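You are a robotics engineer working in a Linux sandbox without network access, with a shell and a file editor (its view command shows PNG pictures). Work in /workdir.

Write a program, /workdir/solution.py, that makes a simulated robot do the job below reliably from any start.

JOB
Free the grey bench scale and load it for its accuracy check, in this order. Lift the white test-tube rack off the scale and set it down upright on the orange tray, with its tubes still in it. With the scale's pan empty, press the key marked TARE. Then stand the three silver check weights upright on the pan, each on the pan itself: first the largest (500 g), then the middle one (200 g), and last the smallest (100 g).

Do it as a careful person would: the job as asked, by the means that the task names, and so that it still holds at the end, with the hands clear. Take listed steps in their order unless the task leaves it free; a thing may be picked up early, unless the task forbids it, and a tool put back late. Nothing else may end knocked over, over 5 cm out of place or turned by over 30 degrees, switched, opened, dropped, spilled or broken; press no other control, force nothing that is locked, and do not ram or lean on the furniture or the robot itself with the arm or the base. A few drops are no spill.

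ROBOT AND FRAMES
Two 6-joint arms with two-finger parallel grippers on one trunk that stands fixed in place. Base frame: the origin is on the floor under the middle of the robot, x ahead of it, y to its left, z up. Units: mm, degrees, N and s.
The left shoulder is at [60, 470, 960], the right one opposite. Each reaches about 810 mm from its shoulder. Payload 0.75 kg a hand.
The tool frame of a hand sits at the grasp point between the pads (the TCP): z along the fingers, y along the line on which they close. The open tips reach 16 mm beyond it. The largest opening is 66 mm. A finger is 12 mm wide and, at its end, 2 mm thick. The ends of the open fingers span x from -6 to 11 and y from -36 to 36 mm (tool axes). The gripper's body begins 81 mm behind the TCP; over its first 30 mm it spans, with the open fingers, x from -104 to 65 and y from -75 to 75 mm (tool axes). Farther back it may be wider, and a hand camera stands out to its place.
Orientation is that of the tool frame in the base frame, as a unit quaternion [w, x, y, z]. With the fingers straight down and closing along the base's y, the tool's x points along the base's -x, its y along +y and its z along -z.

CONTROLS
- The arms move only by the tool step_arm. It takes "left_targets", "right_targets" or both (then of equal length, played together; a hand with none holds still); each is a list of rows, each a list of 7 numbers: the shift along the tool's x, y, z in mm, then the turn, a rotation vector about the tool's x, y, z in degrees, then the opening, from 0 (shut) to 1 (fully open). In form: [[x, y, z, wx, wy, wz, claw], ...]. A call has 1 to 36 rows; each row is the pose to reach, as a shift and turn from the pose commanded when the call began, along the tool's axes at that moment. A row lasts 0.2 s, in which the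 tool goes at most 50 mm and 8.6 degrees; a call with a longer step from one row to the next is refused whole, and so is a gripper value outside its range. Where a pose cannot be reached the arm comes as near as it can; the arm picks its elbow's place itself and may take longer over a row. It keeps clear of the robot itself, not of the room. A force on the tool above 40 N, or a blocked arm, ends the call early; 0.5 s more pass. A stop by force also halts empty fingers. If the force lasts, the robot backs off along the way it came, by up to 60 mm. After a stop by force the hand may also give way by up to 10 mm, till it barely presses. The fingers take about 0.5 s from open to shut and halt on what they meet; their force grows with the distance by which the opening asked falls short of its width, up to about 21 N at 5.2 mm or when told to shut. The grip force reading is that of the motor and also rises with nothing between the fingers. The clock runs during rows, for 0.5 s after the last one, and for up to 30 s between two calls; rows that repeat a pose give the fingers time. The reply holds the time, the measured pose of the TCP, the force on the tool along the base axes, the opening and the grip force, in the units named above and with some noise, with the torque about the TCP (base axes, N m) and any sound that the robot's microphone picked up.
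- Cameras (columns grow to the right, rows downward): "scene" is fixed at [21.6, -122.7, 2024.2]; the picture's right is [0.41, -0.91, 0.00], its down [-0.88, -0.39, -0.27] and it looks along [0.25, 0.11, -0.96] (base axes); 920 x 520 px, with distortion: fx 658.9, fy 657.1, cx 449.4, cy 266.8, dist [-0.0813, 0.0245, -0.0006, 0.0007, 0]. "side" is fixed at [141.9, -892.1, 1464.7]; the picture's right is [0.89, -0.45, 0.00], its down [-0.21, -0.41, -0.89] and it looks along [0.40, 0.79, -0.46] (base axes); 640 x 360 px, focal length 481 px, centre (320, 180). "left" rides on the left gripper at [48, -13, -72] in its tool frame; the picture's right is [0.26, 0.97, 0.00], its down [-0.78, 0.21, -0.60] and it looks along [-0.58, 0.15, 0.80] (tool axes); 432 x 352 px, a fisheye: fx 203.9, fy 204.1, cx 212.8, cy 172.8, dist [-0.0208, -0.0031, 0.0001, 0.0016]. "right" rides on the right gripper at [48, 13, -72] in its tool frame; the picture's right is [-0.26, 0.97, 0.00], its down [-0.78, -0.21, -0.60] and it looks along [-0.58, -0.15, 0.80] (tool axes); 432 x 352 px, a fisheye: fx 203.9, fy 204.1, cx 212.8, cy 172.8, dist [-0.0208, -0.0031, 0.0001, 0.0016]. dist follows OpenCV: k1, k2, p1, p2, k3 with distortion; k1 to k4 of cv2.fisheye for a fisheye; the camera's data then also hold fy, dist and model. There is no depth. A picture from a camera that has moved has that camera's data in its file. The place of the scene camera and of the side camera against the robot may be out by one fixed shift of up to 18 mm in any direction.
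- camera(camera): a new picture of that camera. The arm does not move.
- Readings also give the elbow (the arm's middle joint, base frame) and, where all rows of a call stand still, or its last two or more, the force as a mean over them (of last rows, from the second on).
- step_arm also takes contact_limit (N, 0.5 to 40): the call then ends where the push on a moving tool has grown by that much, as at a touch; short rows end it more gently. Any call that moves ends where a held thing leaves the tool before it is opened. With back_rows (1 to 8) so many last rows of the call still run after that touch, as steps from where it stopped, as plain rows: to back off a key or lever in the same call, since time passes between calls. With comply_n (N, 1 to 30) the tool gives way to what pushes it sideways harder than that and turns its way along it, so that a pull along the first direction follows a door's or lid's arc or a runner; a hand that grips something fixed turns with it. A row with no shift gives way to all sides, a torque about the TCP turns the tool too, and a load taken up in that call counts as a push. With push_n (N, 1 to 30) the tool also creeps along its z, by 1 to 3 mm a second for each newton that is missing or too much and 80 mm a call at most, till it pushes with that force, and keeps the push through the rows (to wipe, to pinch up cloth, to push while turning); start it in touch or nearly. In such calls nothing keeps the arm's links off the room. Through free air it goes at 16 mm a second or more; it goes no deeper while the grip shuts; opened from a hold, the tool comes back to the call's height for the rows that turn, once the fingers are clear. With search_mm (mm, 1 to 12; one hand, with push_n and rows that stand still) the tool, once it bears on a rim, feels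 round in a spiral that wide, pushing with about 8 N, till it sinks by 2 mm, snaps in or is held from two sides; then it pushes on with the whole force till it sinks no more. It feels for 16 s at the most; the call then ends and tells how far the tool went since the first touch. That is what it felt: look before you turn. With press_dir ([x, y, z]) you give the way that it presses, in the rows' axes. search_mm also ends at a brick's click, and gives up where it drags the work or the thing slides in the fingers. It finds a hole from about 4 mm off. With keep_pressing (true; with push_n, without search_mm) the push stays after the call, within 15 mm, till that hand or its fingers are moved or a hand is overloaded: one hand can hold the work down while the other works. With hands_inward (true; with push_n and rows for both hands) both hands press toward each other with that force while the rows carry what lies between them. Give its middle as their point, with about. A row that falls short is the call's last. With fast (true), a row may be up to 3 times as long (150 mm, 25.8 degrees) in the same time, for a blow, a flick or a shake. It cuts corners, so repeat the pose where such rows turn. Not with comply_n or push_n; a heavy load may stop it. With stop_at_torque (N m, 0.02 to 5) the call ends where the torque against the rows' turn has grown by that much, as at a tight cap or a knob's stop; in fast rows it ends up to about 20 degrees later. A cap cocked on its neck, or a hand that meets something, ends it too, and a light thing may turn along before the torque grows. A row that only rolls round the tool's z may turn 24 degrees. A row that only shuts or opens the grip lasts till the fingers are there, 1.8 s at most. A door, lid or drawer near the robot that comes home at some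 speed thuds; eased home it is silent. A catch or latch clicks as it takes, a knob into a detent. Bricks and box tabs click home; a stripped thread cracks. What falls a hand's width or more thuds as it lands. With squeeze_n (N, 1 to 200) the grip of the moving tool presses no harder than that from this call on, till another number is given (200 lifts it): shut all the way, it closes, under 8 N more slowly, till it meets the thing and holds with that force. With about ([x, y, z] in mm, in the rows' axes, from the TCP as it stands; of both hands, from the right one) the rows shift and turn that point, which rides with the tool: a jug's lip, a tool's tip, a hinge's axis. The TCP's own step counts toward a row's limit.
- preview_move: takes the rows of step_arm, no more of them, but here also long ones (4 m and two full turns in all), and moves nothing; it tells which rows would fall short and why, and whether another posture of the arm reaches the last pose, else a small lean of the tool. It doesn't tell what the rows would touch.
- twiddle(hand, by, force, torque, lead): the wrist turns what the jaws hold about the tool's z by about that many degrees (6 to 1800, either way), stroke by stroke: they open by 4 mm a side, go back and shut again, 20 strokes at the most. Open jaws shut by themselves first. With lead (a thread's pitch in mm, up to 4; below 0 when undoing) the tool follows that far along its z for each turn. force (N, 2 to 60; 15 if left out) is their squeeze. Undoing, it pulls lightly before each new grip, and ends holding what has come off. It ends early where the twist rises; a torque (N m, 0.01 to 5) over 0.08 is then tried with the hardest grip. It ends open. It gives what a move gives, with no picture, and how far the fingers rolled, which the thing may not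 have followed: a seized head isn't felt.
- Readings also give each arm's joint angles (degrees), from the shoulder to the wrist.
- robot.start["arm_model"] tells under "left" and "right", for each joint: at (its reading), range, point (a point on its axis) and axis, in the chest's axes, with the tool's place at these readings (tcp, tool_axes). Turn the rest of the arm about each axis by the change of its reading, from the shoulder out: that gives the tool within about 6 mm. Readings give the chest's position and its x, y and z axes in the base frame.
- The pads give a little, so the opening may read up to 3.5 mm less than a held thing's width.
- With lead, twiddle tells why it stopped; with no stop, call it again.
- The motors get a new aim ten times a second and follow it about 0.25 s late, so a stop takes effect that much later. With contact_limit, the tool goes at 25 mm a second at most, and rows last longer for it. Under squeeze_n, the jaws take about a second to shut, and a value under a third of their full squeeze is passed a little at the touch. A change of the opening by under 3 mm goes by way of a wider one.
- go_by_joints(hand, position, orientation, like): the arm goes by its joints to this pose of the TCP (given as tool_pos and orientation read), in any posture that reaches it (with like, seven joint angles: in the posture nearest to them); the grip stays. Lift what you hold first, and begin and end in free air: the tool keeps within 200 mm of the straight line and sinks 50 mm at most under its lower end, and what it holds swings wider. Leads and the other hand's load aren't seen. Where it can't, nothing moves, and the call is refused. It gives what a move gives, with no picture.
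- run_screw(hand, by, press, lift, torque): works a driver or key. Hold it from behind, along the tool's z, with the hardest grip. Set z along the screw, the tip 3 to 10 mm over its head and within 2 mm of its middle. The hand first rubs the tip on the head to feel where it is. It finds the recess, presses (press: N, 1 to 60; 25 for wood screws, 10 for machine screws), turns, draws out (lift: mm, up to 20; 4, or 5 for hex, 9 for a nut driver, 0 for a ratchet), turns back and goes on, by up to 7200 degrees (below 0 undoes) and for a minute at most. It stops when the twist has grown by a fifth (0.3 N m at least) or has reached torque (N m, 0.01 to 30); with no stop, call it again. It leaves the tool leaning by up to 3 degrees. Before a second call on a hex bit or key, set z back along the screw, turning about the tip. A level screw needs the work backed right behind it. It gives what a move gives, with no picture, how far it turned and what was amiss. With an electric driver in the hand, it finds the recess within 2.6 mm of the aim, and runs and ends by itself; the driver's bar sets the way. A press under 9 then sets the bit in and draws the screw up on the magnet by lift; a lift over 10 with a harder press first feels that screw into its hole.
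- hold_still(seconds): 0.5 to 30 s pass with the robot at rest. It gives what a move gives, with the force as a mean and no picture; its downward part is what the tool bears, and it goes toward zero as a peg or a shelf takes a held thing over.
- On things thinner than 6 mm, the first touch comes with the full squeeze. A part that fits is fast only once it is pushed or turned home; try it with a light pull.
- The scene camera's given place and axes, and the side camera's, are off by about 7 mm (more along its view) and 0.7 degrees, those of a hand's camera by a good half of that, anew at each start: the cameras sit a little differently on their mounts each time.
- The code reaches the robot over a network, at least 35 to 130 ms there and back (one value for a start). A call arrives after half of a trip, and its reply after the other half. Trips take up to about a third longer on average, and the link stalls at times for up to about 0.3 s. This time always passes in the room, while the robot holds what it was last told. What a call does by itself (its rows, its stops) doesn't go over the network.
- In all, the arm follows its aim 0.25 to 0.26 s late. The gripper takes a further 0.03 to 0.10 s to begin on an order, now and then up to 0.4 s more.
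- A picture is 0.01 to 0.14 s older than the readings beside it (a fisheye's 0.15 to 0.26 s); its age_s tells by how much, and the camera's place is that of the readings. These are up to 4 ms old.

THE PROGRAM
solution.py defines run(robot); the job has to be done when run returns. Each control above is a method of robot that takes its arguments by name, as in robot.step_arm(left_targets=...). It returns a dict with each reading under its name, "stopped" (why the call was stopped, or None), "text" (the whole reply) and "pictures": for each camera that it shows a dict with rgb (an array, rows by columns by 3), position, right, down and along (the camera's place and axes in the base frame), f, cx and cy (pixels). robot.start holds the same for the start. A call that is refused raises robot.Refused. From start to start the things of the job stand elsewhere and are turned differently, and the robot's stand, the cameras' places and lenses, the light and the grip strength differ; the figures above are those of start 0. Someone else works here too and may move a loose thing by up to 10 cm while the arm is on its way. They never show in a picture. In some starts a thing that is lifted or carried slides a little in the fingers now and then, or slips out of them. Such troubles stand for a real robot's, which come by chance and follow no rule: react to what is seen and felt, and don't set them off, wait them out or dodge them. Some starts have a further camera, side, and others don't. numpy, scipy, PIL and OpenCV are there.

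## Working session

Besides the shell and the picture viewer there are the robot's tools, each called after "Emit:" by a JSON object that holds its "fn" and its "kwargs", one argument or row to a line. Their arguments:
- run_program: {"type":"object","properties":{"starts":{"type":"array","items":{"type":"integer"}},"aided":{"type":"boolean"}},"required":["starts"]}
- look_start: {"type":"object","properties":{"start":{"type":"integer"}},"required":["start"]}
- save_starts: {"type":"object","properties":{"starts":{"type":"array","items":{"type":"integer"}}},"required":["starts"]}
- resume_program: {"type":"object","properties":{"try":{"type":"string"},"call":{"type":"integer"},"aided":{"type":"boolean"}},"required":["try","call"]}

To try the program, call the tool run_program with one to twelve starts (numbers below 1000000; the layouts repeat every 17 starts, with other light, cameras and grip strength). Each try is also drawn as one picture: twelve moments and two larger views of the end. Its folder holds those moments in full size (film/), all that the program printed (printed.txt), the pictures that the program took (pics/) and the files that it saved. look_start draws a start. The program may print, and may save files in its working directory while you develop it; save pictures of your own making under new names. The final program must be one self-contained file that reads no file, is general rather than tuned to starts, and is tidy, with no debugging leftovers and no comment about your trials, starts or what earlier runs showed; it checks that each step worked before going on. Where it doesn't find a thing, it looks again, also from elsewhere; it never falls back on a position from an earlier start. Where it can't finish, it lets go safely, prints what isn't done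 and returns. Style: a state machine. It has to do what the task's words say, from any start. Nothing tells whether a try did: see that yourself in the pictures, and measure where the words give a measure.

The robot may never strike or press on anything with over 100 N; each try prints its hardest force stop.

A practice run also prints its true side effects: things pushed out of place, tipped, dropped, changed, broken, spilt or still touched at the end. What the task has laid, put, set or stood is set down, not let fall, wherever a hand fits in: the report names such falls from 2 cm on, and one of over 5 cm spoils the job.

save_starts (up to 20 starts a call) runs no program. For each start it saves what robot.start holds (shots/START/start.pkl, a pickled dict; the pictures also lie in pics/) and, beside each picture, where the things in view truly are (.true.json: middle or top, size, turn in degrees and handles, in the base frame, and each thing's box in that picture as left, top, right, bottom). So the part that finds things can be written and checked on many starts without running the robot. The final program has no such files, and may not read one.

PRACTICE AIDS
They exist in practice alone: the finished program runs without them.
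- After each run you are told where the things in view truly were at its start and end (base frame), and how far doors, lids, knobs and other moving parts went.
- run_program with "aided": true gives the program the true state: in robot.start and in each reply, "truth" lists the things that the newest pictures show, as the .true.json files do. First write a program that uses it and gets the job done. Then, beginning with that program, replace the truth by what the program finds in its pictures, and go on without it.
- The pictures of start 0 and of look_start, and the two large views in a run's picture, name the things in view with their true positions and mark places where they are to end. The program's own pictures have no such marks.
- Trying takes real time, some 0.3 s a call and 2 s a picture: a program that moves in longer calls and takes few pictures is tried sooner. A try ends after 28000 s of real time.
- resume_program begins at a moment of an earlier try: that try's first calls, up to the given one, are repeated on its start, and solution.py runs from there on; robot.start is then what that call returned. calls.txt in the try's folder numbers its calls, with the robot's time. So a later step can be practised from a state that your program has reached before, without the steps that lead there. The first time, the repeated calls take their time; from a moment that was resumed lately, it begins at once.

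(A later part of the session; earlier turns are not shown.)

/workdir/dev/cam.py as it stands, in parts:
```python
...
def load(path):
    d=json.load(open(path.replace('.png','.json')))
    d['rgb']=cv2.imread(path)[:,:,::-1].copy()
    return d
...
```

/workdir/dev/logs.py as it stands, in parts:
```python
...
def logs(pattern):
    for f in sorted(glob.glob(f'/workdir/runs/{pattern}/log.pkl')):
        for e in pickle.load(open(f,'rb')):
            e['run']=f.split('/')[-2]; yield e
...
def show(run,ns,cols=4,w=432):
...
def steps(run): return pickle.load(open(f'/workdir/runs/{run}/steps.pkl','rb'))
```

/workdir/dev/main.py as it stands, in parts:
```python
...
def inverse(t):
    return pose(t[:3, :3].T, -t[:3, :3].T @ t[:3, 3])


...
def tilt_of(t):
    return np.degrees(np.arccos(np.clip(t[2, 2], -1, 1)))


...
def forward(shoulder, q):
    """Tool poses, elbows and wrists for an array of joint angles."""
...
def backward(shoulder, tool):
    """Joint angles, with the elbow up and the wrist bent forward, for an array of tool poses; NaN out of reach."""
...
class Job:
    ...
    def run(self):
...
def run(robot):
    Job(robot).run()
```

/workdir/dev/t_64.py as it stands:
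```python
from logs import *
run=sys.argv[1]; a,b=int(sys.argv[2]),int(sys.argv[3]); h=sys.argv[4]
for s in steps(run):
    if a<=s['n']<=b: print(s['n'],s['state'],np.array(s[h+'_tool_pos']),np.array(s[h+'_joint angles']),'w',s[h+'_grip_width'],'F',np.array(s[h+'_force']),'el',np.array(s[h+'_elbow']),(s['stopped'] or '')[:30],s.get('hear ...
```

```bash
cd /workdir/dev; python t_64.py 022_start64 170 191 left; python t_64.py 022_start64 238 268 right;  python t_64.py 022_start64 308 342 right
```

```text
171 take_weight [416.9 -97.1 897.5] [ 60.9  43.9   0.   64.2 -20.3  30.8  30.3] w 56.3 F [-10.8  17.6   1.9] el [ 180.6  252.5 1134.8]  
172 take_weight [416.4 -96.  887.9] [ 60.7  44.7   0.   64.  -19.   31.2  28.4] w 56.3 F [-11.   17.5   0.2] el [ 182.8  246.7 1132.8]  
173 take_weight [416.8 -95.8 887.9] [ 60.7  44.7   0.   64.  -19.2  31.2  28.6] w 56.3 F [ 2.9 -2.5  3.3] el [ 182.8  246.7 1132.8]  
174 take_weight [415.5 -96.3 886.9] [ 60.8  44.7   0.   64.3 -19.3  30.9  28.6] w 56.3 F [ 3.7 -5.   1.5] el [ 182.8  246.7 1132.8]  
175 take_weight [415.  -96.5 886.6] [ 60.8  44.7   0.   64.3 -19.   30.8  28.7] w 56.3 F [  6.8 -11.5  -0.3] el [ 182.8  246.7 1132.8]  
176 take_weight [415.5 -95.1 885.9] [ 60.8  44.7   0.   64.3 -19.7  31.2  29.5] w 56.3 F [  5.9 -11.3  -1.7] el [ 182.8  246.7 1132.8]  
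177 take_weight [415.7 -95.2 886.2] [ 60.8  44.6   0.   64.4 -19.8  31.   29.7] w 35.7 F [  7.2 -11.8  -0.1] el [ 182.   247.1 1135.1]  
178 take_weight [415.8 -92.9 890.8] [ 60.8  44.6   0.   62.9 -18.6  34.1  28.4] w 35.7 F [ -3.8   8.  -12. ] el [ 182.   247.1 1135.1]  
179 take_weight [414.  -94.7 889. ] [ 60.8  44.5   0.   63.5 -18.1  32.9  27.9] w 35.7 F [ 18.1 -33.  -11.4] el [ 182.   247.1 1135.1]  
180 carry_weight [412.2 -92.9 886.7] [ 60.9  44.4   0.   64.1 -18.   33.   27.9] w 35.7 F [-4.6  7.  -0.9] el [ 184.1  251.4 1132.2] stopped in row 2 (left hand):  
181 carry_weight [402.2 -75.4 888.1] [ 60.9  41.6   0.   67.4 -16.4  36.2  26. ] w 35.7 F [-10.   17.2  -0.6] el [ 174.9  255.3 1145.8] stopped in row 5 (left hand):  
182 carry_weight [391.6 -57.1 918.9] [ 60.9  35.8   0.   70.9 -14.8  40.1  24. ] w 35.7 F [ 14.1 -24.4  -8.9] el [ 167.1  274.7 1168. ]  
183 start_over [409.9 -90.9 909. ] [ 60.9  41.9   0.   64.5 -17.   34.3  26.6] w 35.7 F [-4.5  9.5 -9.5] el [ 180.3  257.9 1144.4]  
184 start_over [415.  -98.4 923.7] [ 60.9  41.9   0.   62.8 -17.9  33.6  27.8] w 35.7 F [-9.6 20.  -4.8] el [ 180.3  257.9 1144.4]  
185 start_over [415.7 -99.6 924.7] [ 60.9  41.9   0.   62.8 -18.3  33.1  28.3] w 35.7 F [ 2.3 -3.1  0. ] el [ 179.3  256.2 1141.6]  
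186 start_over [415.4 -98.9 924.2] [ 60.9  41.9   0.   62.8 -18.3  33.3  28.2] w 57.5 F [-2.7  3.1  0. ] el [ 179.3  256.2 1141.6]  
187 start_over [384.7 -68.7 972.1] [ 62.4  29.9   0.   75.1 -20.8  32.5  31.1] w 57.5 F [ 11.6 -21.8  -0.5] el [ 152.6  293.4 1190.8]  
188 start_over [ 245.3  727.1 1165. ] [-53.8 -18.5   0.   91.2  -0.6  87.1   4.5] w 57.5 F [ 2.6  3.5 -2.7] el [  35.7  440.9 1262.6]  
189 start_over [  97.8  738.2 1172.7] [-82.  -22.6   0.   91.9   0.1  96.1   1.7] w 57.5 F [2.5 6.6 1.4] el [  51.1  411.1 1261.3]  
190 start_over [  97.8  737.7 1172.9] [-82.  -22.6   0.   91.9   0.1  96.2   1.7] w 63.1 F [ 0.5  2.9 -2.9] el [  51.1  411.1 1261.3]  
238 take_weight [ 436.  -153.6  877. ] [  25.5   34.9    0.    82.6   40.7   71.8 -112.4] w 56.6 F [-13.9  -7.    0.8] el [ 255.9 -375.6 1173.3]  
239 take_weight [ 439.3 -153.   879.2] [  25.5   35.1    0.    81.7   40.2   72.1 -112.4] w 56.6 F [-18.1  -7.8   0.3] el [ 259.5 -372.2 1171.7]  
240 take_weight [ 438.4 -153.   877.8] [  25.4   35.4    0.    81.5   40.6   72.5 -112.8] w 56.6 F [-0.2  1.5  3.3] el [ 261.1 -375.5 1168.4]  
241 take_weight [ 438.3 -153.1  877.7] [  25.4   35.5    0.    81.5   40.7   72.6 -112.9] w 36.3 F [-10.4  -3.    2.1] el [ 261.1 -375.5 1168.4]  
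242 take_weight [ 437.8 -154.3  886.3] [  25.4   35.1    0.    80.3   39.8   74.6 -111.1] w 36.3 F [ -2.6  -0.4 -15.3] el [ 261.4 -373.7 1170.1]  
243 take_weight [ 438.5 -154.1  896.5] [  25.4   33.9    0.    80.2   39.8   74.9 -110.5] w 36.3 F [  5.5   2.1 -11.7] el [ 255.4 -376.2 1176.6]  
244 carry_weight [ 419.7 -169.9  925.5] [  24.5   27.1    0.    86.1   39.7   75.8 -110.9] w 36.3 F [19.7 11.  -8.5] el [ 227.6 -389.8 1199.4]  
245 carry_weight [ 376.8 -204.1  972.5] [  22.8   14.5    0.    96.1   38.5   79.  -110.3] w 36.3 F [17.6  8.8 -5.9] el [ 181.8 -418.7 1234.3]  
246 carry_weight [ 357.4 -222.8  999.6] [  21.4    8.4    0.    99.4   38.    82.  -109.7] w 36.3 F [16.1  7.6 -5.5] el [ 158.4 -432.1 1248.5]  
247 carry_weight [ 352.  -190.7 1026.6] [ 37.3  -1.6   0.  100.9  14.5  65.2 -43.1] w 36.3 F [-11.1  -9.8 -10.4] el [ 100.  -439.7 1262.1]  
248 carry_weight [ 368.8 -128.8 1019.9] [46.9 22.1  0.  67.2  2.1 93.  29.3] w 35.9 F [-13.5 -15.7 -12.7] el [ 176.4 -346.4 1214.5]  
249 carry_weight [ 379.6  -67.3 1008.5] [42.2 34.9  0.  51.8 24.9 96.7 86. ] w 35.9 F [25.9 21.4  2.6] el [ 224.5 -322.3 1172.6]  
250 carry_weight [ 375.7  -12.2 1021. ] [ 45.3  19.8   0.   80.7  37.5  53.  117.3] w 35.9 F [19.9 17.5 -1.6] el [ 171.7 -358.3 1221.5]  
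251 carry_weight [ 387.7   35.3 1023. ] [ 53.2  20.    0.   84.5  26.   27.  146.5] w 35.9 F [-14.3 -17.5  -9.2] el [ 152.6 -343.9 1222.4]  
252 carry_weight [ 417.5   82.1 1020.5] [ 53.7  31.5   0.   66.2  20.5  33.3 152.9] w 35.9 F [-16.1 -22.7 -10.8] el [ 186.1 -301.  1183.8]  
253 carry_weight [ 443.1  124.  1018.1] [ 54.1  45.3   0.   42.   16.3  43.5 158. ] w 35.9 F [ -6.9 -10.2  -3.6] el [ 211.1 -262.6 1127.5] stopped in row 5 (right hand): 
254 carry_weight [438.1 114.3 991.4] [ 54.   43.6   0.   48.8  16.9  41.1 156.4] w 35.9 F [-20.6 -28.   -8.4] el [ 205.2 -267.9 1135.5] stopped in row 3 (right hand): 
255 carry_weight [ 444.7  124.6 1007.2] [ 54.   46.4   0.   41.5  15.9  43.6 158.6] w 35.9 F [-20.3 -28.   -8.8] el [ 212.8 -263.8 1124.6]  
256 set_weight [445.8 126.4 999.3] [ 54.   46.4   0.   43.3  16.8  41.2 157.1] w 35.9 F [16.3 22.5  1.2] el [ 212.8 -263.8 1124.6]  
257 set_weight [445.3 124.2 997.6] [ 53.9  46.4   0.   43.3  16.8  42.2 157.1] w 35.9 F [ -9.4 -11.4 -14.4] el [ 212.8 -263.8 1124.6]  
258 set_weight [446.  123.2 993.6] [ 53.9  46.4   0.   43.9  16.5  41.7 157.1] w 35.9 F [-10.1 -13.4  -7.3] el [ 212.8 -263.8 1124.6] stopped in row 3 (right hand): 
259 carry_weight [ 421.7   80.7 1000.5] [ 53.4  33.2   0.   66.4  20.6  33.1 152.3] w 35.9 F [19.8 26.3 -3.1] el [ 187.7 -298.4 1179.1]  
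260 carry_weight [ 443.6  124.2 1024. ] [ 54.1  45.2   0.   41.1  16.   44.  158.3] w 35.9 F [-0.2 -0.6 -1.6] el [ 210.1 -267.4 1129.1] stopped in row 6 (right hand): 
261 start_over [439.4 116.1 991.1] [ 53.9  44.6   0.   46.9  16.5  42.3 157. ] w 35.9 F [-21.7 -28.2  -8.3] el [ 207.9 -265.  1131.6] stopped in row 3 (right hand): 
262 start_over [440.4 117.6 991.2] [ 54.   44.7   0.   47.   16.6  41.6 156.9] w 35.9 F [-1.8 -4.1  1.6] el [ 208.6 -266.  1129.7]  
263 start_over [440.4 117.5 991. ] [ 54.   44.7   0.   47.   16.6  41.6 157. ] w 56.9 F [5.1 5.6 2.1] el [ 208.6 -266.  1129.7]  
264 start_over [ 424.6   77.3 1018.6] [ 52.7  33.5   0.   61.1  18.8  40.3 154. ] w 56.9 F [17.3 23.8  3.9] el [ 190.8 -300.5 1176. ]  
265 start_over [ 176.  -698.3 1188.5] [-60.6 -21.7   0.   87.4  -3.4 103.3  24.9] w 56.9 F [ 5.2 -8.6 12.7] el [  33.  -422.5 1262.4]  
266 start_over [  91.4 -732.1 1194.3] [-83.  -26.1   0.   91.3  -0.2  94.2   0. ] w 56.9 F [ -0.1   9.3 -11.5] el [  50.4 -389.9 1253. ]  
267 start_over [  91.1 -732.1 1194.4] [-83.1 -26.1   0.   91.3  -0.1  94.2   0. ] w 66.1 F [ 0.4 -0.3 -0.6] el [  50.  -391.5 1255.7]  
308 take_weight [585.8 -59.5 883.3] [ 33.7  42.7   0.   73.7  48.5  19.4 -59.2] w 46.9 F [-18.  -10.    3.7] el [ 264.9 -332.1 1139.7]  
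309 take_weight [585.7 -57.4 884.7] [ 33.7  42.9   0.   73.3  49.4  19.7 -60.3] w 26.1 F [-5.3 -3.   3.7] el [ 265.4 -331.2 1138.4]  
310 take_weight [583.1 -57.4 891.9] [ 33.8  42.    0.   72.7  44.3  21.7 -55. ] w 26.1 F [ -2.4  -1.4 -10.3] el [ 266.4 -332.4 1141.9]  
311 take_weight [584.9 -56.3 901.6] [ 33.8  41.4   0.   72.4  45.   21.8 -55.6] w 26.1 F [ 1.1  0.1 -9.9] el [ 264.6 -335.9 1144.5]  
312 carry_weight [538.1 -54.9 903.6] [ 37.1  34.4   0.   85.2  53.9  15.3 -63.4] w 26.1 F [18.2 11.  -9.8] el [ 236.7 -338.8 1170.8]  
313 carry_weight [535.7 -51.4 953.3] [ 37.3  30.3   0.   82.   38.6  20.8 -46.9] w 26.1 F [ -1.9   0.  -11.5] el [ 219.2 -346.9 1189.5]  
314 carry_weight [ 534.7  -53.7 1027.7] [ 37.2  25.6   0.   74.9  25.6  31.  -32.9] w 26.1 F [ -2.3  -1.2 -11.6] el [ 207.6 -359.5 1204.5]  
315 carry_weight [ 513.3    4.6 1032.9] [ 43.7  30.    0.   66.9  16.1  32.  -20.6] w 26.1 F [-18.2 -17.2  -7.2] el [ 207.1 -330.3 1189.7]  
316 carry_weight [ 505.5   60.  1022. ] [48.8 39.3  0.  52.5  6.8 36.8 -8.7] w 26.1 F [-20.7 -24.3  -8.5] el [ 214.9 -292.5 1157.6]  
317 carry_weight [ 528.1   84.1 1026.1] [48.6 52.1  0.  27.8  5.7 48.4 -7.4] w 26.1 F [-10.6 -10.8  -1.7] el [ 239.9 -265.3 1096.9]  
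318 set_weight [ 530.    83.9 1008.8] [48.4 52.2  0.  30.8  6.4 46.  -8.2] w 26.1 F [-24.1 -26.9 -10.2] el [ 239.9 -265.3 1096.9] stopped in row 3 (right hand): 
319 carry_weight [ 499.5   48.3 1012.5] [48.6 36.5  0.  58.7  6.5 34.3 -8.7] w 26.1 F [22.4 23.6  1.4] el [ 208.6 -300.7 1165.5]  
320 carry_weight [ 529.4   82.  1032.7] [48.5 50.5  0.  30.2  5.7 46.5 -7.9] w 26.1 F [-23.4 -26.7 -10.5] el [ 239.8 -270.4 1104.5]  
321 set_weight [ 529.1   83.8 1003.6] [48.6 51.3  0.  33.6  5.8 44.1 -7.9] w 26.1 F [ -9.2 -12.2  -5.3] el [ 237.6 -265.2 1103.3]  
322 set_weight [ 528.3   83.8 1011.7] [48.6 51.3  0.  32.1  5.8 45.3 -7.8] w 26.1 F [-15.3 -15.5 -10.6] el [ 237.6 -265.2 1103.3]  
323 set_weight [ 530.5   82.6 1006.9] [48.5 51.3  0.  33.1  5.8 44.3 -8. ] w 26.1 F [-22.8 -25.   -9.7] el [ 241.2 -265.9 1099.9] stopped in row 2 (right hand): 
324 carry_weight [ 499.2   46.6 1014.1] [48.5 35.8  0.  59.9  6.9 33.2 -9.2] w 25.8 F [20.8 23.   0.3] el [ 204.7 -302.7 1167.3]  
325 carry_weight [ 528.1   83.6 1033.1] [48.7 51.   0.  29.2  5.4 47.2 -7.5] w 25.8 F [-25.1 -29.1 -10.9] el [ 238.  -268.3 1101.2]  
326 set_weight [ 529.7   83.9 1008.1] [48.5 51.   0.  33.5  6.3 43.9 -8.3] w 25.8 F [13.4 14.9  5.4] el [ 239.8 -264.8 1102. ]  
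327 set_weight [ 529.    82.9 1007.4] [48.5 51.   0.  33.4  6.3 44.4 -8.3] w 25.8 F [-13.1 -14.7 -11.4] el [ 239.8 -264.8 1102. ]  
328 set_weight [ 529.1   82.9 1009.4] [48.7 51.   0.  33.1  5.4 44.5 -7.6] w 25.8 F [-23.4 -26.9  -9.9] el [ 238.5 -270.7 1102.4] stopped in row 2 (right hand): 
329 carry_weight [ 498.1   47.3 1012.3] [48.6 36.1  0.  59.5  6.8 33.8 -8.9] w 26.3 F [21.  24.8  2.5] el [ 208.1 -300.5 1167.3]  
330 start_over [ 518.6   -7.9 1022.8] [ 42.9  29.3   0.   69.6  15.3  30.3 -20.6] w 26.3 F [20.8 18.6  2.1] el [ 204.6 -334.4 1191.7]  
331 start_over [ 537.   -67.  1027.7] [ 36.1  23.8   0.   78.5  27.9  28.2 -36.3] w 26.3 F [18.3 14.6 -1.8] el [ 203.3 -368.2 1208.2]  
332 start_over [540.2 -78.  988.3] [ 34.9  25.    0.   84.6  38.1  22.1 -47.7] w 26.3 F [3.7 2.7 4.3] el [ 207.1 -365.6 1205. ]  
333 start_over [541.  -77.7 904.9] [ 35.   32.3   0.   88.5  57.6  15.5 -68.2] w 26.3 F [3.5 1.2 3. ] el [ 230.3 -348.1 1183.2]  
334 start_over [588.5 -60.7 906.2] [ 33.3  40.9   0.   72.9  46.1  21.  -56.9] w 26.3 F [-20.1  -9.7   1.4] el [ 261.5 -340.5 1148.3]  
335 start_over [589.1 -60.3 903.7] [ 33.3  41.3   0.   72.7  46.6  21.  -57.3] w 26.3 F [-11.6  -8.8   2. ] el [ 263.1 -334.9 1144.5]  
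336 start_over [590.  -59.8 903.1] [ 33.3  41.4   0.   72.7  47.5  20.6 -58.4] w 26.3 F [-0.6  0.5  4.4] el [ 263.1 -334.9 1144.5]  
337 start_over [589.6 -60.  902.3] [ 33.3  41.4   0.   72.7  47.2  20.7 -58.3] w 47.2 F [1.7 0.6 0. ] el [ 263.2 -335.3 1145.7]  
338 start_over [562.3 -98.5 940.4] [ 31.4  30.1   0.   85.5  52.   20.6 -64.3] w 47.2 F [17.9  9.5 -3.7] el [ 232.1 -365.  1188.9]  
339 start_over [ 181.1 -744.9 1198.7] [-66.8 -22.7   0.   89.3   0.9  87.9  -2.4] w 47.2 F [ 0.1 -0.7 -7.8] el [  35.5 -413.1 1263.3]  
340 start_over [  96.5 -737.4 1202.2] [-83.  -24.6   0.   88.6   1.   95.3  -0.2] w 47.2 F [ 1.3 -0.4 -9.1] el [  53.  -399.4 1261.8]  
341 start_over [  96.3 -737.7 1202.4] [-83.1 -24.6   0.   88.6   1.2  95.2  -0.1] w 65.5 F [ 1.   0.7 -0.6] el [  49.1 -400.2 1260.5]  
```

```bash
cd /workdir/dev; sed -n 176,184p ../runs/022_start64/calls.txt | cut -c1-400; python - <<'E'
from logs import *
for s in steps('022_start64'):
    if s['n'] in (178,179,180,182): print(s['n'],s['text'][:900],'\n')
snap=pickle.load(open('/workdir/runs/022_start64/snap.pkl','rb'))
for n in (160,179,180,181,182,190):
    j=pickle.loads(snap[n][1]); h=j.hands[0]; print(n,snap[n][0],'aim',h.aim,'q',h.joints,'sag',h.sag,'bias',h.bias,h.shoulder)
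E
```

```text
176 337.1 s step_arm
177 339.2 s step_arm
178 340.8 s step_arm
179 342.2 s step_arm
180 343.6 s step_arm
181 345.6 s step_arm
182 347.9 s step_arm
183 350.7 s step_arm
184 351.8 s step_arm
178 clock: 340.8
left_tool_pos: [415.8, -92.9, 890.8]
left_orientation: [0.322, 0.353, 0.868, -0.135]
left_force: [-3.8, 8.0, -12.0]
left_moment: [-0.28, -0.09, -0.06]
left_grip_width: 35.7
left_finger_force: 32.8
left_joint angles: [60.8, 44.6, 0.0, 62.9, -18.6, 34.1, 28.4]
left_elbow: [182.0, 247.1, 1135.1]
right_tool_pos: [80.9, -743.3, 1175.3]
right_orientation: [0.106, 0.672, 0.727, -0.092]
right_force: [0.2, -0.3, -0.1]
right_moment: [-0.02, 0.03, -0.02]
right_grip_width: 65.8
right_finger_force: 0.0
right_joint angles: [-86.1, -22.8, 0.0, 91.8, 0.6, 94.9, -0.4]
right_elbow: [53.5, -409.9, 1260.1]
left joints allow a turn about the tool's z of: [200.0, -140.0]
chest position: [0.1, 0.1, 960.0]
chest axes: [[1.0, 0.0, -0.0001], [0.0, 1.0, 0.0], [0.0001, 0.0, 1.0]] 

179 clock: 342.2
left_tool_pos: [414.0, -94.7, 889.0]
left_orientation: [0.323, 0.356, 0.866, -0.142]
left_force: [18.1, -33.0, -11.4]
left_moment: [0.32, 0.13, 0.12]
left_grip_width: 35.7
left_finger_force: 33.1
left_joint angles: [60.8, 44.5, 0.0, 63.5, -18.1, 32.9, 27.9]
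left_elbow: [182.0, 247.1, 1135.1]
right_tool_pos: [80.9, -743.3, 1175.3]
right_orientation: [0.106, 0.672, 0.727, -0.092]
right_force: [-0.2, 0.2, -0.8]
right_moment: [0.03, 0.0, 0.02]
right_grip_width: 65.8
right_finger_force: 0.0
right_joint angles: [-86.1, -22.8, 0.0, 91.8, 0.6, 94.9, -0.4]
right_elbow: [53.5, -409.9, 1260.1]
left joints allow a turn about the tool's z of: [200.0, -140.0]
chest position: [0.1, 0.1, 960.0]
chest axes: [[1.0, 0.0, -0.0001], [0.0, 1.0, 0.0], [0.0001, 0.0, 1.0]] 

180 clock: 343.6
left_tool_pos: [412.2, -92.9, 886.7]
left_orientation: [0.32, 0.356, 0.867, -0.14]
left_force: [-4.6, 7.0, -0.9]
left_moment: [0.29, 0.27, 0.11]
left_grip_width: 35.7
left_finger_force: 33.1
left_joint angles: [60.9, 44.4, 0.0, 64.1, -18.0, 33.0, 27.9]
left_elbow: [184.1, 251.4, 1132.2]
right_tool_pos: [80.9, -743.3, 1175.3]
right_orientation: [0.106, 0.672, 0.727, -0.092]
right_force: [-0.9, -0.2, -0.3]
right_moment: [0.02, 0.0, 0.02]
right_grip_width: 65.8
right_finger_force: 0.1
right_joint angles: [-86.1, -22.8, 0.0, 91.8, 0.6, 94.9, -0.4]
right_elbow: [53.5, -409.9, 1260.1]
left joints allow a turn about the tool's z of: [200.0, -140.0]
chest position: [0.1, 0.1, 960.0]
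chest axes: [[1.0, 0.0, -0.0001], [0.0, 1.0, 0.0], [0.0001, 0.0, 1.0]]
stops so far: 1, the hardest at 40 N
stopped in row 2 (left hand): the force on the tool passed its limit at 40 N (the readings are  

182 clock: 347.9
left_tool_pos: [391.6, -57.1, 918.9]
left_orientation: [0.282, 0.367, 0.879, -0.112]
left_force: [14.1, -24.4, -8.9]
left_moment: [-0.25, -0.13, -0.02]
left_grip_width: 35.7
left_finger_force: 32.7
left_joint angles: [60.9, 35.8, 0.0, 70.9, -14.8, 40.1, 24.0]
left_elbow: [167.1, 274.7, 1168.0]
right_tool_pos: [80.9, -743.3, 1175.3]
right_orientation: [0.106, 0.672, 0.727, -0.092]
right_force: [0.3, 0.1, -0.6]
right_moment: [0.01, 0.0, 0.01]
right_grip_width: 65.8
right_finger_force: 0.1
right_joint angles: [-86.1, -22.8, 0.0, 91.8, 0.6, 94.9, -0.4]
right_elbow: [53.5, -409.9, 1260.1]
left joints allow a turn about the tool's z of: [200.0, -150.0]
chest position: [0.1, 0.1, 960.0]
chest axes: [[1.0, 0.0, -0.0001], [0.0, 1.0, 0.0], [0.0001, 0.0, 1.0]]
stops so far: 2, the hardest at 40 N 

160 take_weight aim [ 84.7 -23.3  91.4  -2.6  95.8   1.7] q [ 81.7 -23.6  92.2  -1.1  95.7  -0.6] sag [ 1.   2.6 -0.6 -1.  -0.4  1.2] bias [-0.5  0.2  0.1  3.4 -0.8 -2.8] [ 63.3 464.7 960. ]
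179 carry_weight aim [-61.3  40.3  64.9  19.8  32.1 -29.5] q [-60.8  44.4  63.6  18.   32.9 -27.8] sag [ 0.5  4.1 -1.3 -1.8  0.8  1.7] bias [-0.4  0.3 -0.   3.3 -0.8 -2.7] [ 62.9 464.8 960. ]
180 carry_weight aim [-61.3  40.1  65.5  19.9  32.1 -29.7] q [-60.9  44.2  64.3  18.1  32.9 -28. ] sag [ 0.5  4.1 -1.3 -1.8  0.8  1.7] bias [-0.4  0.3 -0.   3.3 -0.8 -2.7] [ 62.9 464.8 960. ]
181 carry_weight aim [-61.4  37.3  68.8  18.4  35.3 -27.8] q [-60.9  41.4  67.6  16.6  36.2 -26.1] sag [ 0.5  4.1 -1.3 -1.8  0.8  1.7] bias [-0.4  0.3 -0.   3.3 -0.8 -2.7] [ 62.9 464.8 960. ]
182 start_over aim [-61.3  31.6  72.3  16.7  39.2 -25.8] q [-60.9  35.7  71.1  14.8  40.  -24.1] sag [ 0.5  4.1 -1.3 -1.8  0.8  1.7] bias [-0.4  0.3 -0.   3.3 -0.8 -2.7] [ 62.9 464.8 960. ]
190 survey aim [ 85.1 -25.1  92.8  -1.   95.7   0.3] q [ 81.9 -22.7  91.9   0.   96.2  -1.8] sag [ 0.5  2.5 -0.9 -2.5  0.3  2.6] bias [-0.4  0.3 -0.   3.3 -0.8 -2.7] [ 62.9 464.8 960. ]
```

```bash
cd /workdir/dev; cat > t_fric.py <<'E'
from logs import *
for f in sorted(glob.glob('/workdir/runs/02[12]_*/snap.pkl')):
    snap=pickle.load(open(f,'rb')); run=f.split('/')[-2]
    T=[[],[]]
    for n,(name,blob) in snap.items():
        j=pickle.loads(blob)
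        for k,h in enumerate(j.hands): T[k].append(h.joints-h.aim)
    S=steps(run); out=[]
    for k,hn in enumerate(('left','right')):
        F=np.array([np.linalg.norm(s[hn+'_force']) for s in S])
        t=np.array(T[k]); out.append(f"{hn[0]} hi {t.max(0)} lo {t.min(0)} Fmax {F.max():.0f}")
    print(run[4:],' | '.join(out))
E
python t_fric.py | sed 's/  */ /g'
```

```text
start44 l hi [1.1 3. 1.1 0.3 0.5 0.8] lo [-0.2 -0.3 -0.4 -1. -0.4 -0.3] Fmax 31 | r hi [0. 1.3 0.2 0.9 0.4 0. ] lo [-0.9 0. -0.3 0. -0. -0.8] Fmax 16
start50 l hi [1.1 2.7 1.1 1.2 0.5 0.6] lo [-0.2 -0.4 -0.4 -1. -0.3 -1. ] Fmax 31 | r hi [0.1 2.3 0.9 1.1 0.3 0.3] lo [-1. -0.4 -0.2 -0.4 -0.3 -0.7] Fmax 31
start51 l hi [1.1 2.3 0.8 0.3 0.4 0.9] lo [-0.3 -0.3 -0.2 -1.2 -0.2 -0.4] Fmax 35 | r hi [0.3 2.9 1.1 1.3 0.7 0.5] lo [-1.3 -0.5 -0.8 -0.6 -0.5 -0.9] Fmax 29
start52 l hi [1.1 2.4 1.6 0.8 1. 0.7] lo [-0.3 -0.3 -0.4 -1.2 -0.5 -0.5] Fmax 36 | r hi [2. 3. 1.4 1.6 0.5 1.2] lo [-1.2 -0.5 -0.7 -1. -0.7 -1.6] Fmax 24
start53 l hi [1.3 2.7 1.1 0.5 0.7 1. ] lo [-0. -0.5 0. -1.3 -0.4 -0.2] Fmax 30 | r hi [0.7 3.2 1. 1.2 0.4 0.7] lo [-1.2 -0.6 -0.4 -1.2 -0.3 -1. ] Fmax 28
start54 l hi [1.4 1.8 0.6 0.7 0.4 1.2] lo [-0.2 0. 0. -1.3 -0.2 -0.2] Fmax 23 | r hi [0.4 2.4 0.8 0.9 0.5 0.5] lo [-0.8 -0.5 -0.6 -0.4 -0.5 -0.6] Fmax 25
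start55 l hi [0.9 2.4 0.8 0.7 0.5 0.9] lo [-0.3 -0.1 -0.6 -1.1 -0.3 -0.6] Fmax 31 | r hi [0.1 3.5 1.2 0.9 1. 0.7] lo [-0.8 -0.4 -0.8 -0.2 -0.5 -0.6] Fmax 30
start56 l hi [1.1 2.6 1. 0.5 0.6 1.1] lo [-0.3 -0.5 -0.3 -1.1 -0.2 -1. ] Fmax 31 | r hi [0.3 2.7 1.3 1. 0.4 0.5] lo [-0.8 -0.2 -0.1 -0.8 -0.5 -0.9] Fmax 26
start57 l hi [1.2 1.6 0.8 0.6 0.7 0.9] lo [-0.2 -0.1 -0.2 -1.2 -0. -0.5] Fmax 35 | r hi [0.3 2.7 1. 1.2 0.8 0.5] lo [-1.4 -0.6 -0.9 -0.4 -0.4 -1.2] Fmax 28
start58 l hi [1. 2.5 0.7 0.6 0.5 0.7] lo [-0.4 0. -0.3 -1. -0.1 -0.2] Fmax 28 | r hi [0.5 3.4 0.9 1.3 0.9 1.1] lo [-1.3 -0.7 -0.9 -1.2 -0.4 -1. ] Fmax 29
start59 l hi [1.1 2.4 1.1 0.7 0.4 0.9] lo [-0.2 -0.4 0. -1.1 -0.2 -0.5] Fmax 22 | r hi [0.4 2.6 1.5 1.3 0.4 0.9] lo [-1.3 -0.6 -0.3 -0.9 -0.6 -1. ] Fmax 24
start60 l hi [1.2 2. 1.5 0.3 0.6 0.8] lo [-0.1 -0.1 -0.3 -1.1 -0.4 0. ] Fmax 27 | r hi [0.3 3.1 1.2 1. 0.7 0.3] lo [-1. -0.2 -0.5 -0.2 -0.5 -0.9] Fmax 31
start52 l hi [1.1 1.7 1.2 0.3 0.6 0.8] lo [-0.3 -0.3 -0.4 -1.1 -0.2 0. ] Fmax 35 | r hi [0.2 2.7 1.1 1.6 0.6 0.9] lo [-1.2 -0.4 -0.7 -1. -0.3 -1.4] Fmax 28
start53 l hi [1.3 2. 1. 0.6 0.4 0.8] lo [-0.3 -0.3 0. -1.3 -0.5 -0.3] Fmax 27 | r hi [0.4 2.4 1.1 1.1 0.4 0.4] lo [-1. -0.5 -0.3 -0.8 -0.5 -0.9] Fmax 27
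start55 l hi [0.9 4. 1. 1.2 1.2 0.7] lo [-1.7 -0.2 -1.2 -0.9 -0.2 -0.9] Fmax 32 | r hi [1. 3.2 1.2 0.9 0.5 1.2] lo [-0.9 -0.6 -0.4 -0.8 -0.5 -0.9] Fmax 32
start59 l hi [1.3 2.7 1.1 1.8 0.4 1.1] lo [-0.3 -0.3 -0.2 -1.2 -0.3 -1.8] Fmax 32 | r hi [0.3 2.5 1.3 1.2 0.4 0.5] lo [-1.3 -0.3 -0.1 -0.5 -0.5 -1. ] Fmax 28
start61 l hi [0.4 3. 1.2 1.1 1. 0.6] lo [-0.8 -0.3 -0.5 -0.5 -0.1 -1. ] Fmax 29 | r hi [0. 1.2 0.5 1.3 0.4 0. ] lo [-1.3 0. -0.3 0. -0.3 -0.9] Fmax 22
start62 l hi [1.2 2.5 0.6 0.8 0.6 1. ] lo [-0.3 0. -0.3 -1.3 -0.2 -0.2] Fmax 34 | r hi [0.2 2.5 0.9 1. 0.7 0.3] lo [-1. -0.2 -0.6 -0.5 -0.3 -0.9] Fmax 28
start63 l hi [1. 1.6 1.2 0.5 0.5 0.8] lo [-0.2 -0.2 -0.2 -1. -0.3 -0.1] Fmax 38 | r hi [0.1 2.5 1.3 2. 0.4 0.4] lo [-1.2 -0.5 -0.1 -0.9 -0.7 -2. ] Fmax 34
start64 l hi [1.3 4.2 0.9 1.8 1.5 2. ] lo [-3.9 -0.5 -2.5 -1.8 -0.6 -2.8] Fmax 39 | r hi [2.1 4.8 2.9 0.9 1. 1.8] lo [-0.9 -1.3 -1.5 -2.6 -1.1 -0.6] Fmax 40
start65 l hi [1.1 2.3 1. 1. 0.3 0.9] lo [-0.4 -0.3 -0.1 -1. -0.3 -0.6] Fmax 25 | r hi [0.1 2.1 1.2 1.2 0.5 0.7] lo [-1.2 -0.7 -0.1 -0.7 -0.5 -1. ] Fmax 26
start66 l hi [1.3 4.3 2.4 1.1 0.6 1. ] lo [-0.6 -1.6 -0.8 -1.1 -1.3 -1.8] Fmax 30 | r hi [0.3 3.8 1.7 1.3 0.8 0.9] lo [-1.2 -0.5 -0.6 -1.8 -0.8 -0.8] Fmax 35
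start67 l hi [1.2 2.5 0.8 1.1 0.6 0.9] lo [-0.3 -0.2 -0.5 -1.2 -0.1 -0.8] Fmax 34 | r hi [0. 2.2 1.1 1.4 0.9 0.6] lo [-1.4 -0.3 -0.7 -0.4 -0.3 -1.1] Fmax 30
start68 l hi [1.2 2.5 0.6 1.1 0.5 1. ] lo [-0.4 -0.2 -0.3 -1.2 -0.1 -0.6] Fmax 34 | r hi [0.4 2.8 1. 1.2 0.5 0.4] lo [-1.2 -0.5 -0.8 -0.6 -0.5 -1.1] Fmax 25
```

```bash
cd /workdir/dev; cat > t_fric2.py <<'E'
from logs import *
for f in sorted(glob.glob('/workdir/runs/02[012]_*/snap.pkl')):
    run=f.split('/')[-2]; S=steps(run); st=[(s['n'],'left' if 'left hand' in s['stopped'] else 'right',s['stopped'][25:60]) for s in S if s['stopped']]
    if not st: continue
    snap=pickle.load(open(f,'rb')); print(run,[(a,b) for a,b,c in st])
    for hn in {b for a,b,c in st}:
        last=None
        for n,(name,blob) in snap.items():
            if name not in ('find_weights',): continue
            j=pickle.loads(blob); h=j.hands[hn=='right']; t=h.joints-h.aim
            if last is None or np.abs(t-last).max()>.5: print('   ',hn,n,t)
            last=t
E
python t_fric2.py
```

```text
020_start47 [(115, 'left'), (116, 'left')]
021_start52 [(137, 'right'), (192, 'right')]
    right 3 [-1.1  1.4  0.2  0.9  0.3 -0.8]
    right 104 [-1.1  0.4  0.8  1.1 -0.1 -1. ]
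    right 142 [ 0.3  0.5  1.2  0.5 -0.3 -0.2]
    right 178 [ 0.2  1.7  0.5  0.3 -0.3 -0.1]
    right 197 [ 1.8  0.2  1.2 -1.  -0.2  1.1]
    right 219 [ 1.8  1.4  0.6 -0.7  0.1  0.9]
    right 243 [ 1.8  1.7  0.2 -0.8  0.3  0.8]
    right 257 [ 1.5  0.2  1.4 -0.6 -0.5  0.7]
021_start53 [(203, 'right')]
    right 3 [-0.5  1.5 -0.   0.9  0.4 -0.4]
    right 107 [-0.7  0.6  0.5  0.6 -0.2 -0.4]
    right 190 [-1.2  1.5  0.1  1.2  0.2 -1. ]
    right 209 [-0.2 -0.2  0.2  0.3  0.3 -0.1]
021_start58 [(232, 'right')]
    right 3 [-0.8  1.2  0.3  1.   0.1 -0.5]
    right 113 [-1.3  0.3  0.7  1.1  0.1 -0.9]
    right 135 [-1.3  1.   0.4  1.3 -0.2 -1. ]
    right 211 [-1.   0.1  0.7  1.   0.1 -0.8]
    right 238 [ 0.2  0.3  0.5  0.1 -0.1  0.1]
    right 275 [ 0.5 -0.7  0.9 -0.2  0.   0.4]
022_start55 [(88, 'left'), (129, 'left')]
    left 3 [ 0.9  1.3 -0.1 -0.8  0.4  0.7]
    left 94 [-0.4  1.6 -1.1 -0.2  0.6  0.2]
    left 135 [-1.2  0.7 -1.1  0.9  1.2 -0.8]
022_start64 [(57, 'left'), (180, 'left'), (181, 'left'), (253, 'right'), (254, 'right'), (258, 'right'), (260, 'right'), (261, 'right'), (318, 'right'), (323, 'right'), (328, 'right')]
    right 3 [-0.7  1.2 -0.4  0.9  0.5 -0.6]
    right 268 [ 2.1 -1.2 -0.1 -1.6  0.6  1.8]
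    right 342 [ 1.9  0.4 -1.  -1.3 -0.1  1.5]
    right 377 [ 1.7 -0.  -1.4 -1.4  0.6  1.6]
    right 414 [ 2.  -0.8 -0.7 -1.8  0.2  1.6]
    right 448 [ 1.5 -1.3 -0.5 -1.2  0.5  1.4]
    right 483 [ 1.8 -1.3 -0.4 -1.7  0.4  1.5]
    left 3 [ 0.9  1.4  0.1 -1.   0.4  0.9]
    left 9 [ 0.8  0.4  0.9 -0.8  0.1  0.9]
    left 62 [-3.5  0.6  0.4  1.8 -0.2 -2.8]
    left 159 [-3.  -0.3  0.7  1.5 -0.1 -2.4]
    left 191 [-3.2  2.4 -0.9  1.   0.6 -2.1]
    left 268 [-3.2  1.7 -0.7  1.   0.3 -2.1]
    left 297 [-3.   2.3 -0.2  0.7  0.2 -1.8]
    left 377 [-3.1  2.8 -1.   1.   0.6 -1.6]
    left 414 [-2.9  2.1 -0.6  1.1  0.3 -1.6]
    left 483 [-2.9  2.8 -0.7  1.   0.2 -1.5]
022_start66 [(115, 'left'), (116, 'left'), (118, 'left'), (119, 'left')]
    left 3 [ 1.3  1.4  0.4 -1.1  0.1  0.8]
    left 67 [ 0.9  1.3  1.  -0.8 -0.1  0.7]
    left 82 [ 0.8  0.1  1.3 -0.7 -0.2  0.5]
    left 135 [ 0.9 -1.6  1.8 -0.4 -0.2  0.3]
    left 170 [ 0.9 -0.1  1.2 -0.2 -0.2  0.8]
    left 201 [ 0.9 -0.8  1.3 -0.  -0.2  0.7]
    left 314 [ 0.6 -0.1  1.2 -0.2 -0.2  0.3]
```

```bash
cd /workdir/dev; cat > t_fric3.py <<'E'
from logs import *
for f in sorted(glob.glob('/workdir/runs/0[12][0-9]_*/snap.pkl')):
    run=f.split('/')[-2]
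    if run<'019': continue
    S=steps(run); st=[(s['n'],'left' if 'left hand' in s['stopped'] else 'right') for s in S if s['stopped']]
    if not st: continue
    snap=pickle.load(open(f,'rb'))
    for n,hn in st:
        ks=sorted(k for k in snap if k>=n); 
        if not ks or ks[0]!=n: continue
        # state right after the stop: snap key n may be overwritten by later states with no calls between
        j=pickle.loads(snap[n][1]); h=j.hands[hn=='right']
        nxt=next((k for k in ks if snap[k][0]=='find_weights'),None)
        if nxt is None or any(n<m<nxt and hh==hn for m,hh in st): continue
        E=forward(h.base,h.joints)[0]@inverse(forward(h.base,h.aim)[0])
        j2=pickle.loads(snap[nxt][1]); h2=j2.hands[hn=='right']
        pred=backward(h.base,E@forward(h.base,h2.aim)[0])-h2.aim
        print(run,n,hn,'sag',h.joints-h.aim,'H1 pred',pred,'obs',h2.joints-h2.aim,'rest',h2.joints-h2.aim-pred)
E
python t_fric3.py | sed 's/  */ /g'
```

```text
021_start52 137 right sag [-0.1 0.7 0.2 1. -0.2 -0.9] H1 pred [ 1.5 0.6 0.2 -0.9 -0.2 0.8] obs [ 0.3 0.5 1.2 0.5 -0.3 -0.2] rest [-1.2 -0.1 0.9 1.3 -0.1 -1. ]
021_start52 192 right sag [ 0.3 1.8 0.1 1.4 -0.3 -0.8] H1 pred [ 3.8 0.4 0.2 -2.8 0.1 2.5] obs [ 1.8 0.2 1.2 -1. -0.2 1.1] rest [-2. -0.2 1. 1.8 -0.4 -1.4]
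021_start53 203 right sag [ 0. 1.5 0.2 -0.7 0.1 0.1] H1 pred [ 0.9 -1.4 -0.8 -0.5 0.4 0.7] obs [-0.2 -0.2 0.2 0.3 0.3 -0.1] rest [-1.2 1.2 1. 0.9 -0. -0.8]
021_start58 232 right sag [ 0. 1.9 -0.2 -0.6 0.5 0.1] H1 pred [ 2.2 -1.4 -1.2 -1.7 0.6 1.7] obs [ 0.2 0.3 0.5 0.1 -0.1 0.1] rest [-2.1 1.7 1.6 1.8 -0.7 -1.6]
022_start55 88 left sag [-0.1 1.1 -0.1 0.3 0.3 -0. ] H1 pred [-1.6 -0.7 -0.8 1.2 0.4 -1.1] obs [-0.4 1.6 -1.1 -0.2 0.6 0.2] rest [ 1.2 2.3 -0.4 -1.4 0.2 1.3]
022_start55 129 left sag [-0.1 2. -0.1 0.2 0.5 -0.2] H1 pred [-3. -1.3 -1. 2.7 0.8 -2.1] obs [-1.2 0.7 -1.1 0.9 1.2 -0.8] rest [ 1.9 2. -0.1 -1.8 0.4 1.4]
022_start64 57 left sag [ 0.2 1.9 -0.1 -0.1 0. 0.3] H1 pred [-3.9 -0.1 -0.2 2.8 -0.2 -2.8] obs [-3.5 0.6 0.4 1.8 -0.2 -2.8] rest [ 0.4 0.7 0.6 -1. -0. 0. ]
022_start64 181 left sag [ 0.5 4.1 -1.3 -1.8 0.8 1.7] H1 pred [-7.6 -2.3 -1.3 5.1 1. -5.7] obs [-3.2 2.4 -0.9 1. 0.6 -2.1] rest [ 4.4 4.7 0.5 -4.1 -0.5 3.6]
022_start64 328 right sag [-0.2 4.6 1.2 -1. 0.4 0.1] H1 pred [ 8.9 -3.1 -3.3 -7.6 1.8 6.2] obs [ 1.9 0.4 -1. -1.3 -0.1 1.5] rest [-7.1 3.5 2.3 6.2 -1.9 -4.6]
022_start66 119 left sag [ 0.1 4.3 -0.3 0.6 0.3 -0.3] H1 pred [-4.5 -3.6 -0.4 4. 0.4 -3.5] obs [ 0.9 -1.6 1.8 -0.4 -0.2 0.3] rest [ 5.4 2. 2.2 -4.4 -0.7 3.8]
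```

```bash
cd /workdir/dev; cat ../runs/022_start61/trace.txt; python - <<'E'
from logs import *
for e in logs('022_start61'):
    if e['n']>=120 and e['n']<150 or e['n']>170 and e['n']<190:
        w=e['room']['weights'].get('middle'); print(e['n'],e['tag'],e['hand'],None if w is None else (w[:3,3],round(tilt_of(w))), e['truth']['middle check weight']['middle'])
print(e['room']['front'],e['room']['pan'][:3,3])
show('022_start61',[130,134,142,177,178,186],3,576)
E
```

```text
survey@0 find_weights@3 take_rack@4 take_rack@8 take_rack@10 carry_rack@32 set_rack@41 survey@65 find_weights@68 press_tare@69 survey@80 find_weights@83 take_weight@84 carry_weight@100 set_weight@109 survey@120 find_weights@123 take_weight@124 recover@130 survey@131 find_weights@134 take_weight@135 recover@135 survey@135 find_weights@136 take_weight@137 recover@137 survey@137 find_weights@138 take_weight@139 recover@142 survey@143 find_weights@146 take_weight@147 recover@147 survey@147 find_weights@148 recover@176 survey@176 find_weights@178 take_weight@179 recover@179 survey@179 find_weights@180 take_weight@181 recover@181 survey@181 find_weights@182 take_weight@183 recover@186 survey@187 find_weights@190 take_weight@191 recover@191 survey@191 find_weights@192 recover@220 survey@220 find_weights@222 take_weight@223
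[('tray', 1.8), ('scale', 2.8), ('rack 62', 3.5), ('rack 25', 3.9), ('key', 3.9), ('large', 3.8), ('middle', 3.7)]Traceback (most recent call last):
  File "<stdin>", line 4, in <module>
KeyError: 'middle'
```

```bash
cd /workdir/dev; python - <<'E'
from logs import *
for e in logs('022_start61'):
    if e['n']>=120 and e['n']<150 or e['n']>170 and e['n']<190:
        w=e['room']['weights'].get('middle'); t=e['truth']['middle check weight']; print(e['n'],e['tag'],e['hand'],None if w is None else (w[:3,3],round(tilt_of(w))), t.get('middle_mm') or {k:v for k,v in t.items() if 'mid' in k})
print(e['room']['front'],e['room']['pan'][:3,3])
show('022_start61',[130,134,142,177,178,186],3,576)
E
```

```text
123 survey None (array([666.5, 300. , 850. ]), 0) {}
124 find_weights None (array([666.5, 300. , 850. ]), 0) {}
127 take_weight left (array([666.5, 300. , 850. ]), 0) {}
130 take_weight left (array([666. , 299.3, 850.2]), 0) {}
134 survey None (array([666. , 299.3, 850.2]), 0) {}
135 find_weights None (array([666. , 299.3, 850.2]), 0) {}
136 survey None (array([645.9, 357.6, 850. ]), 0) {}
137 find_weights None (array([645.9, 357.6, 850. ]), 0) {}
138 survey None (array([645.9, 357.7, 850. ]), 0) {}
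139 find_weights None (array([645.9, 357.7, 850. ]), 0) {}
142 take_weight left (array([373.5, 821.6, 850. ]), 0) {}
146 survey None (array([373.5, 821.6, 850. ]), 0) {}
147 find_weights None (array([373.5, 821.6, 850. ]), 0) {}
148 survey None (array([646. , 357.6, 850. ]), 0) {}
149 find_weights None (array([646. , 357.6, 850. ]), 0) {}
174 find_weights left (array([646. , 357.6, 850. ]), 0) {}
176 find_weights left (array([646. , 357.6, 850. ]), 0) {}
178 survey None None {}
179 find_weights None None {}
180 survey None (array([645.9, 357.7, 850. ]), 0) {}
181 find_weights None (array([645.9, 357.7, 850. ]), 0) {}
182 survey None (array([645.9, 357.7, 850. ]), 0) {}
183 find_weights None (array([645.9, 357.7, 850. ]), 0) {}
186 take_weight left (array([373.6, 821.6, 850. ]), 0) {}
306.6556985666506 [484.7 479.9 961. ]
```

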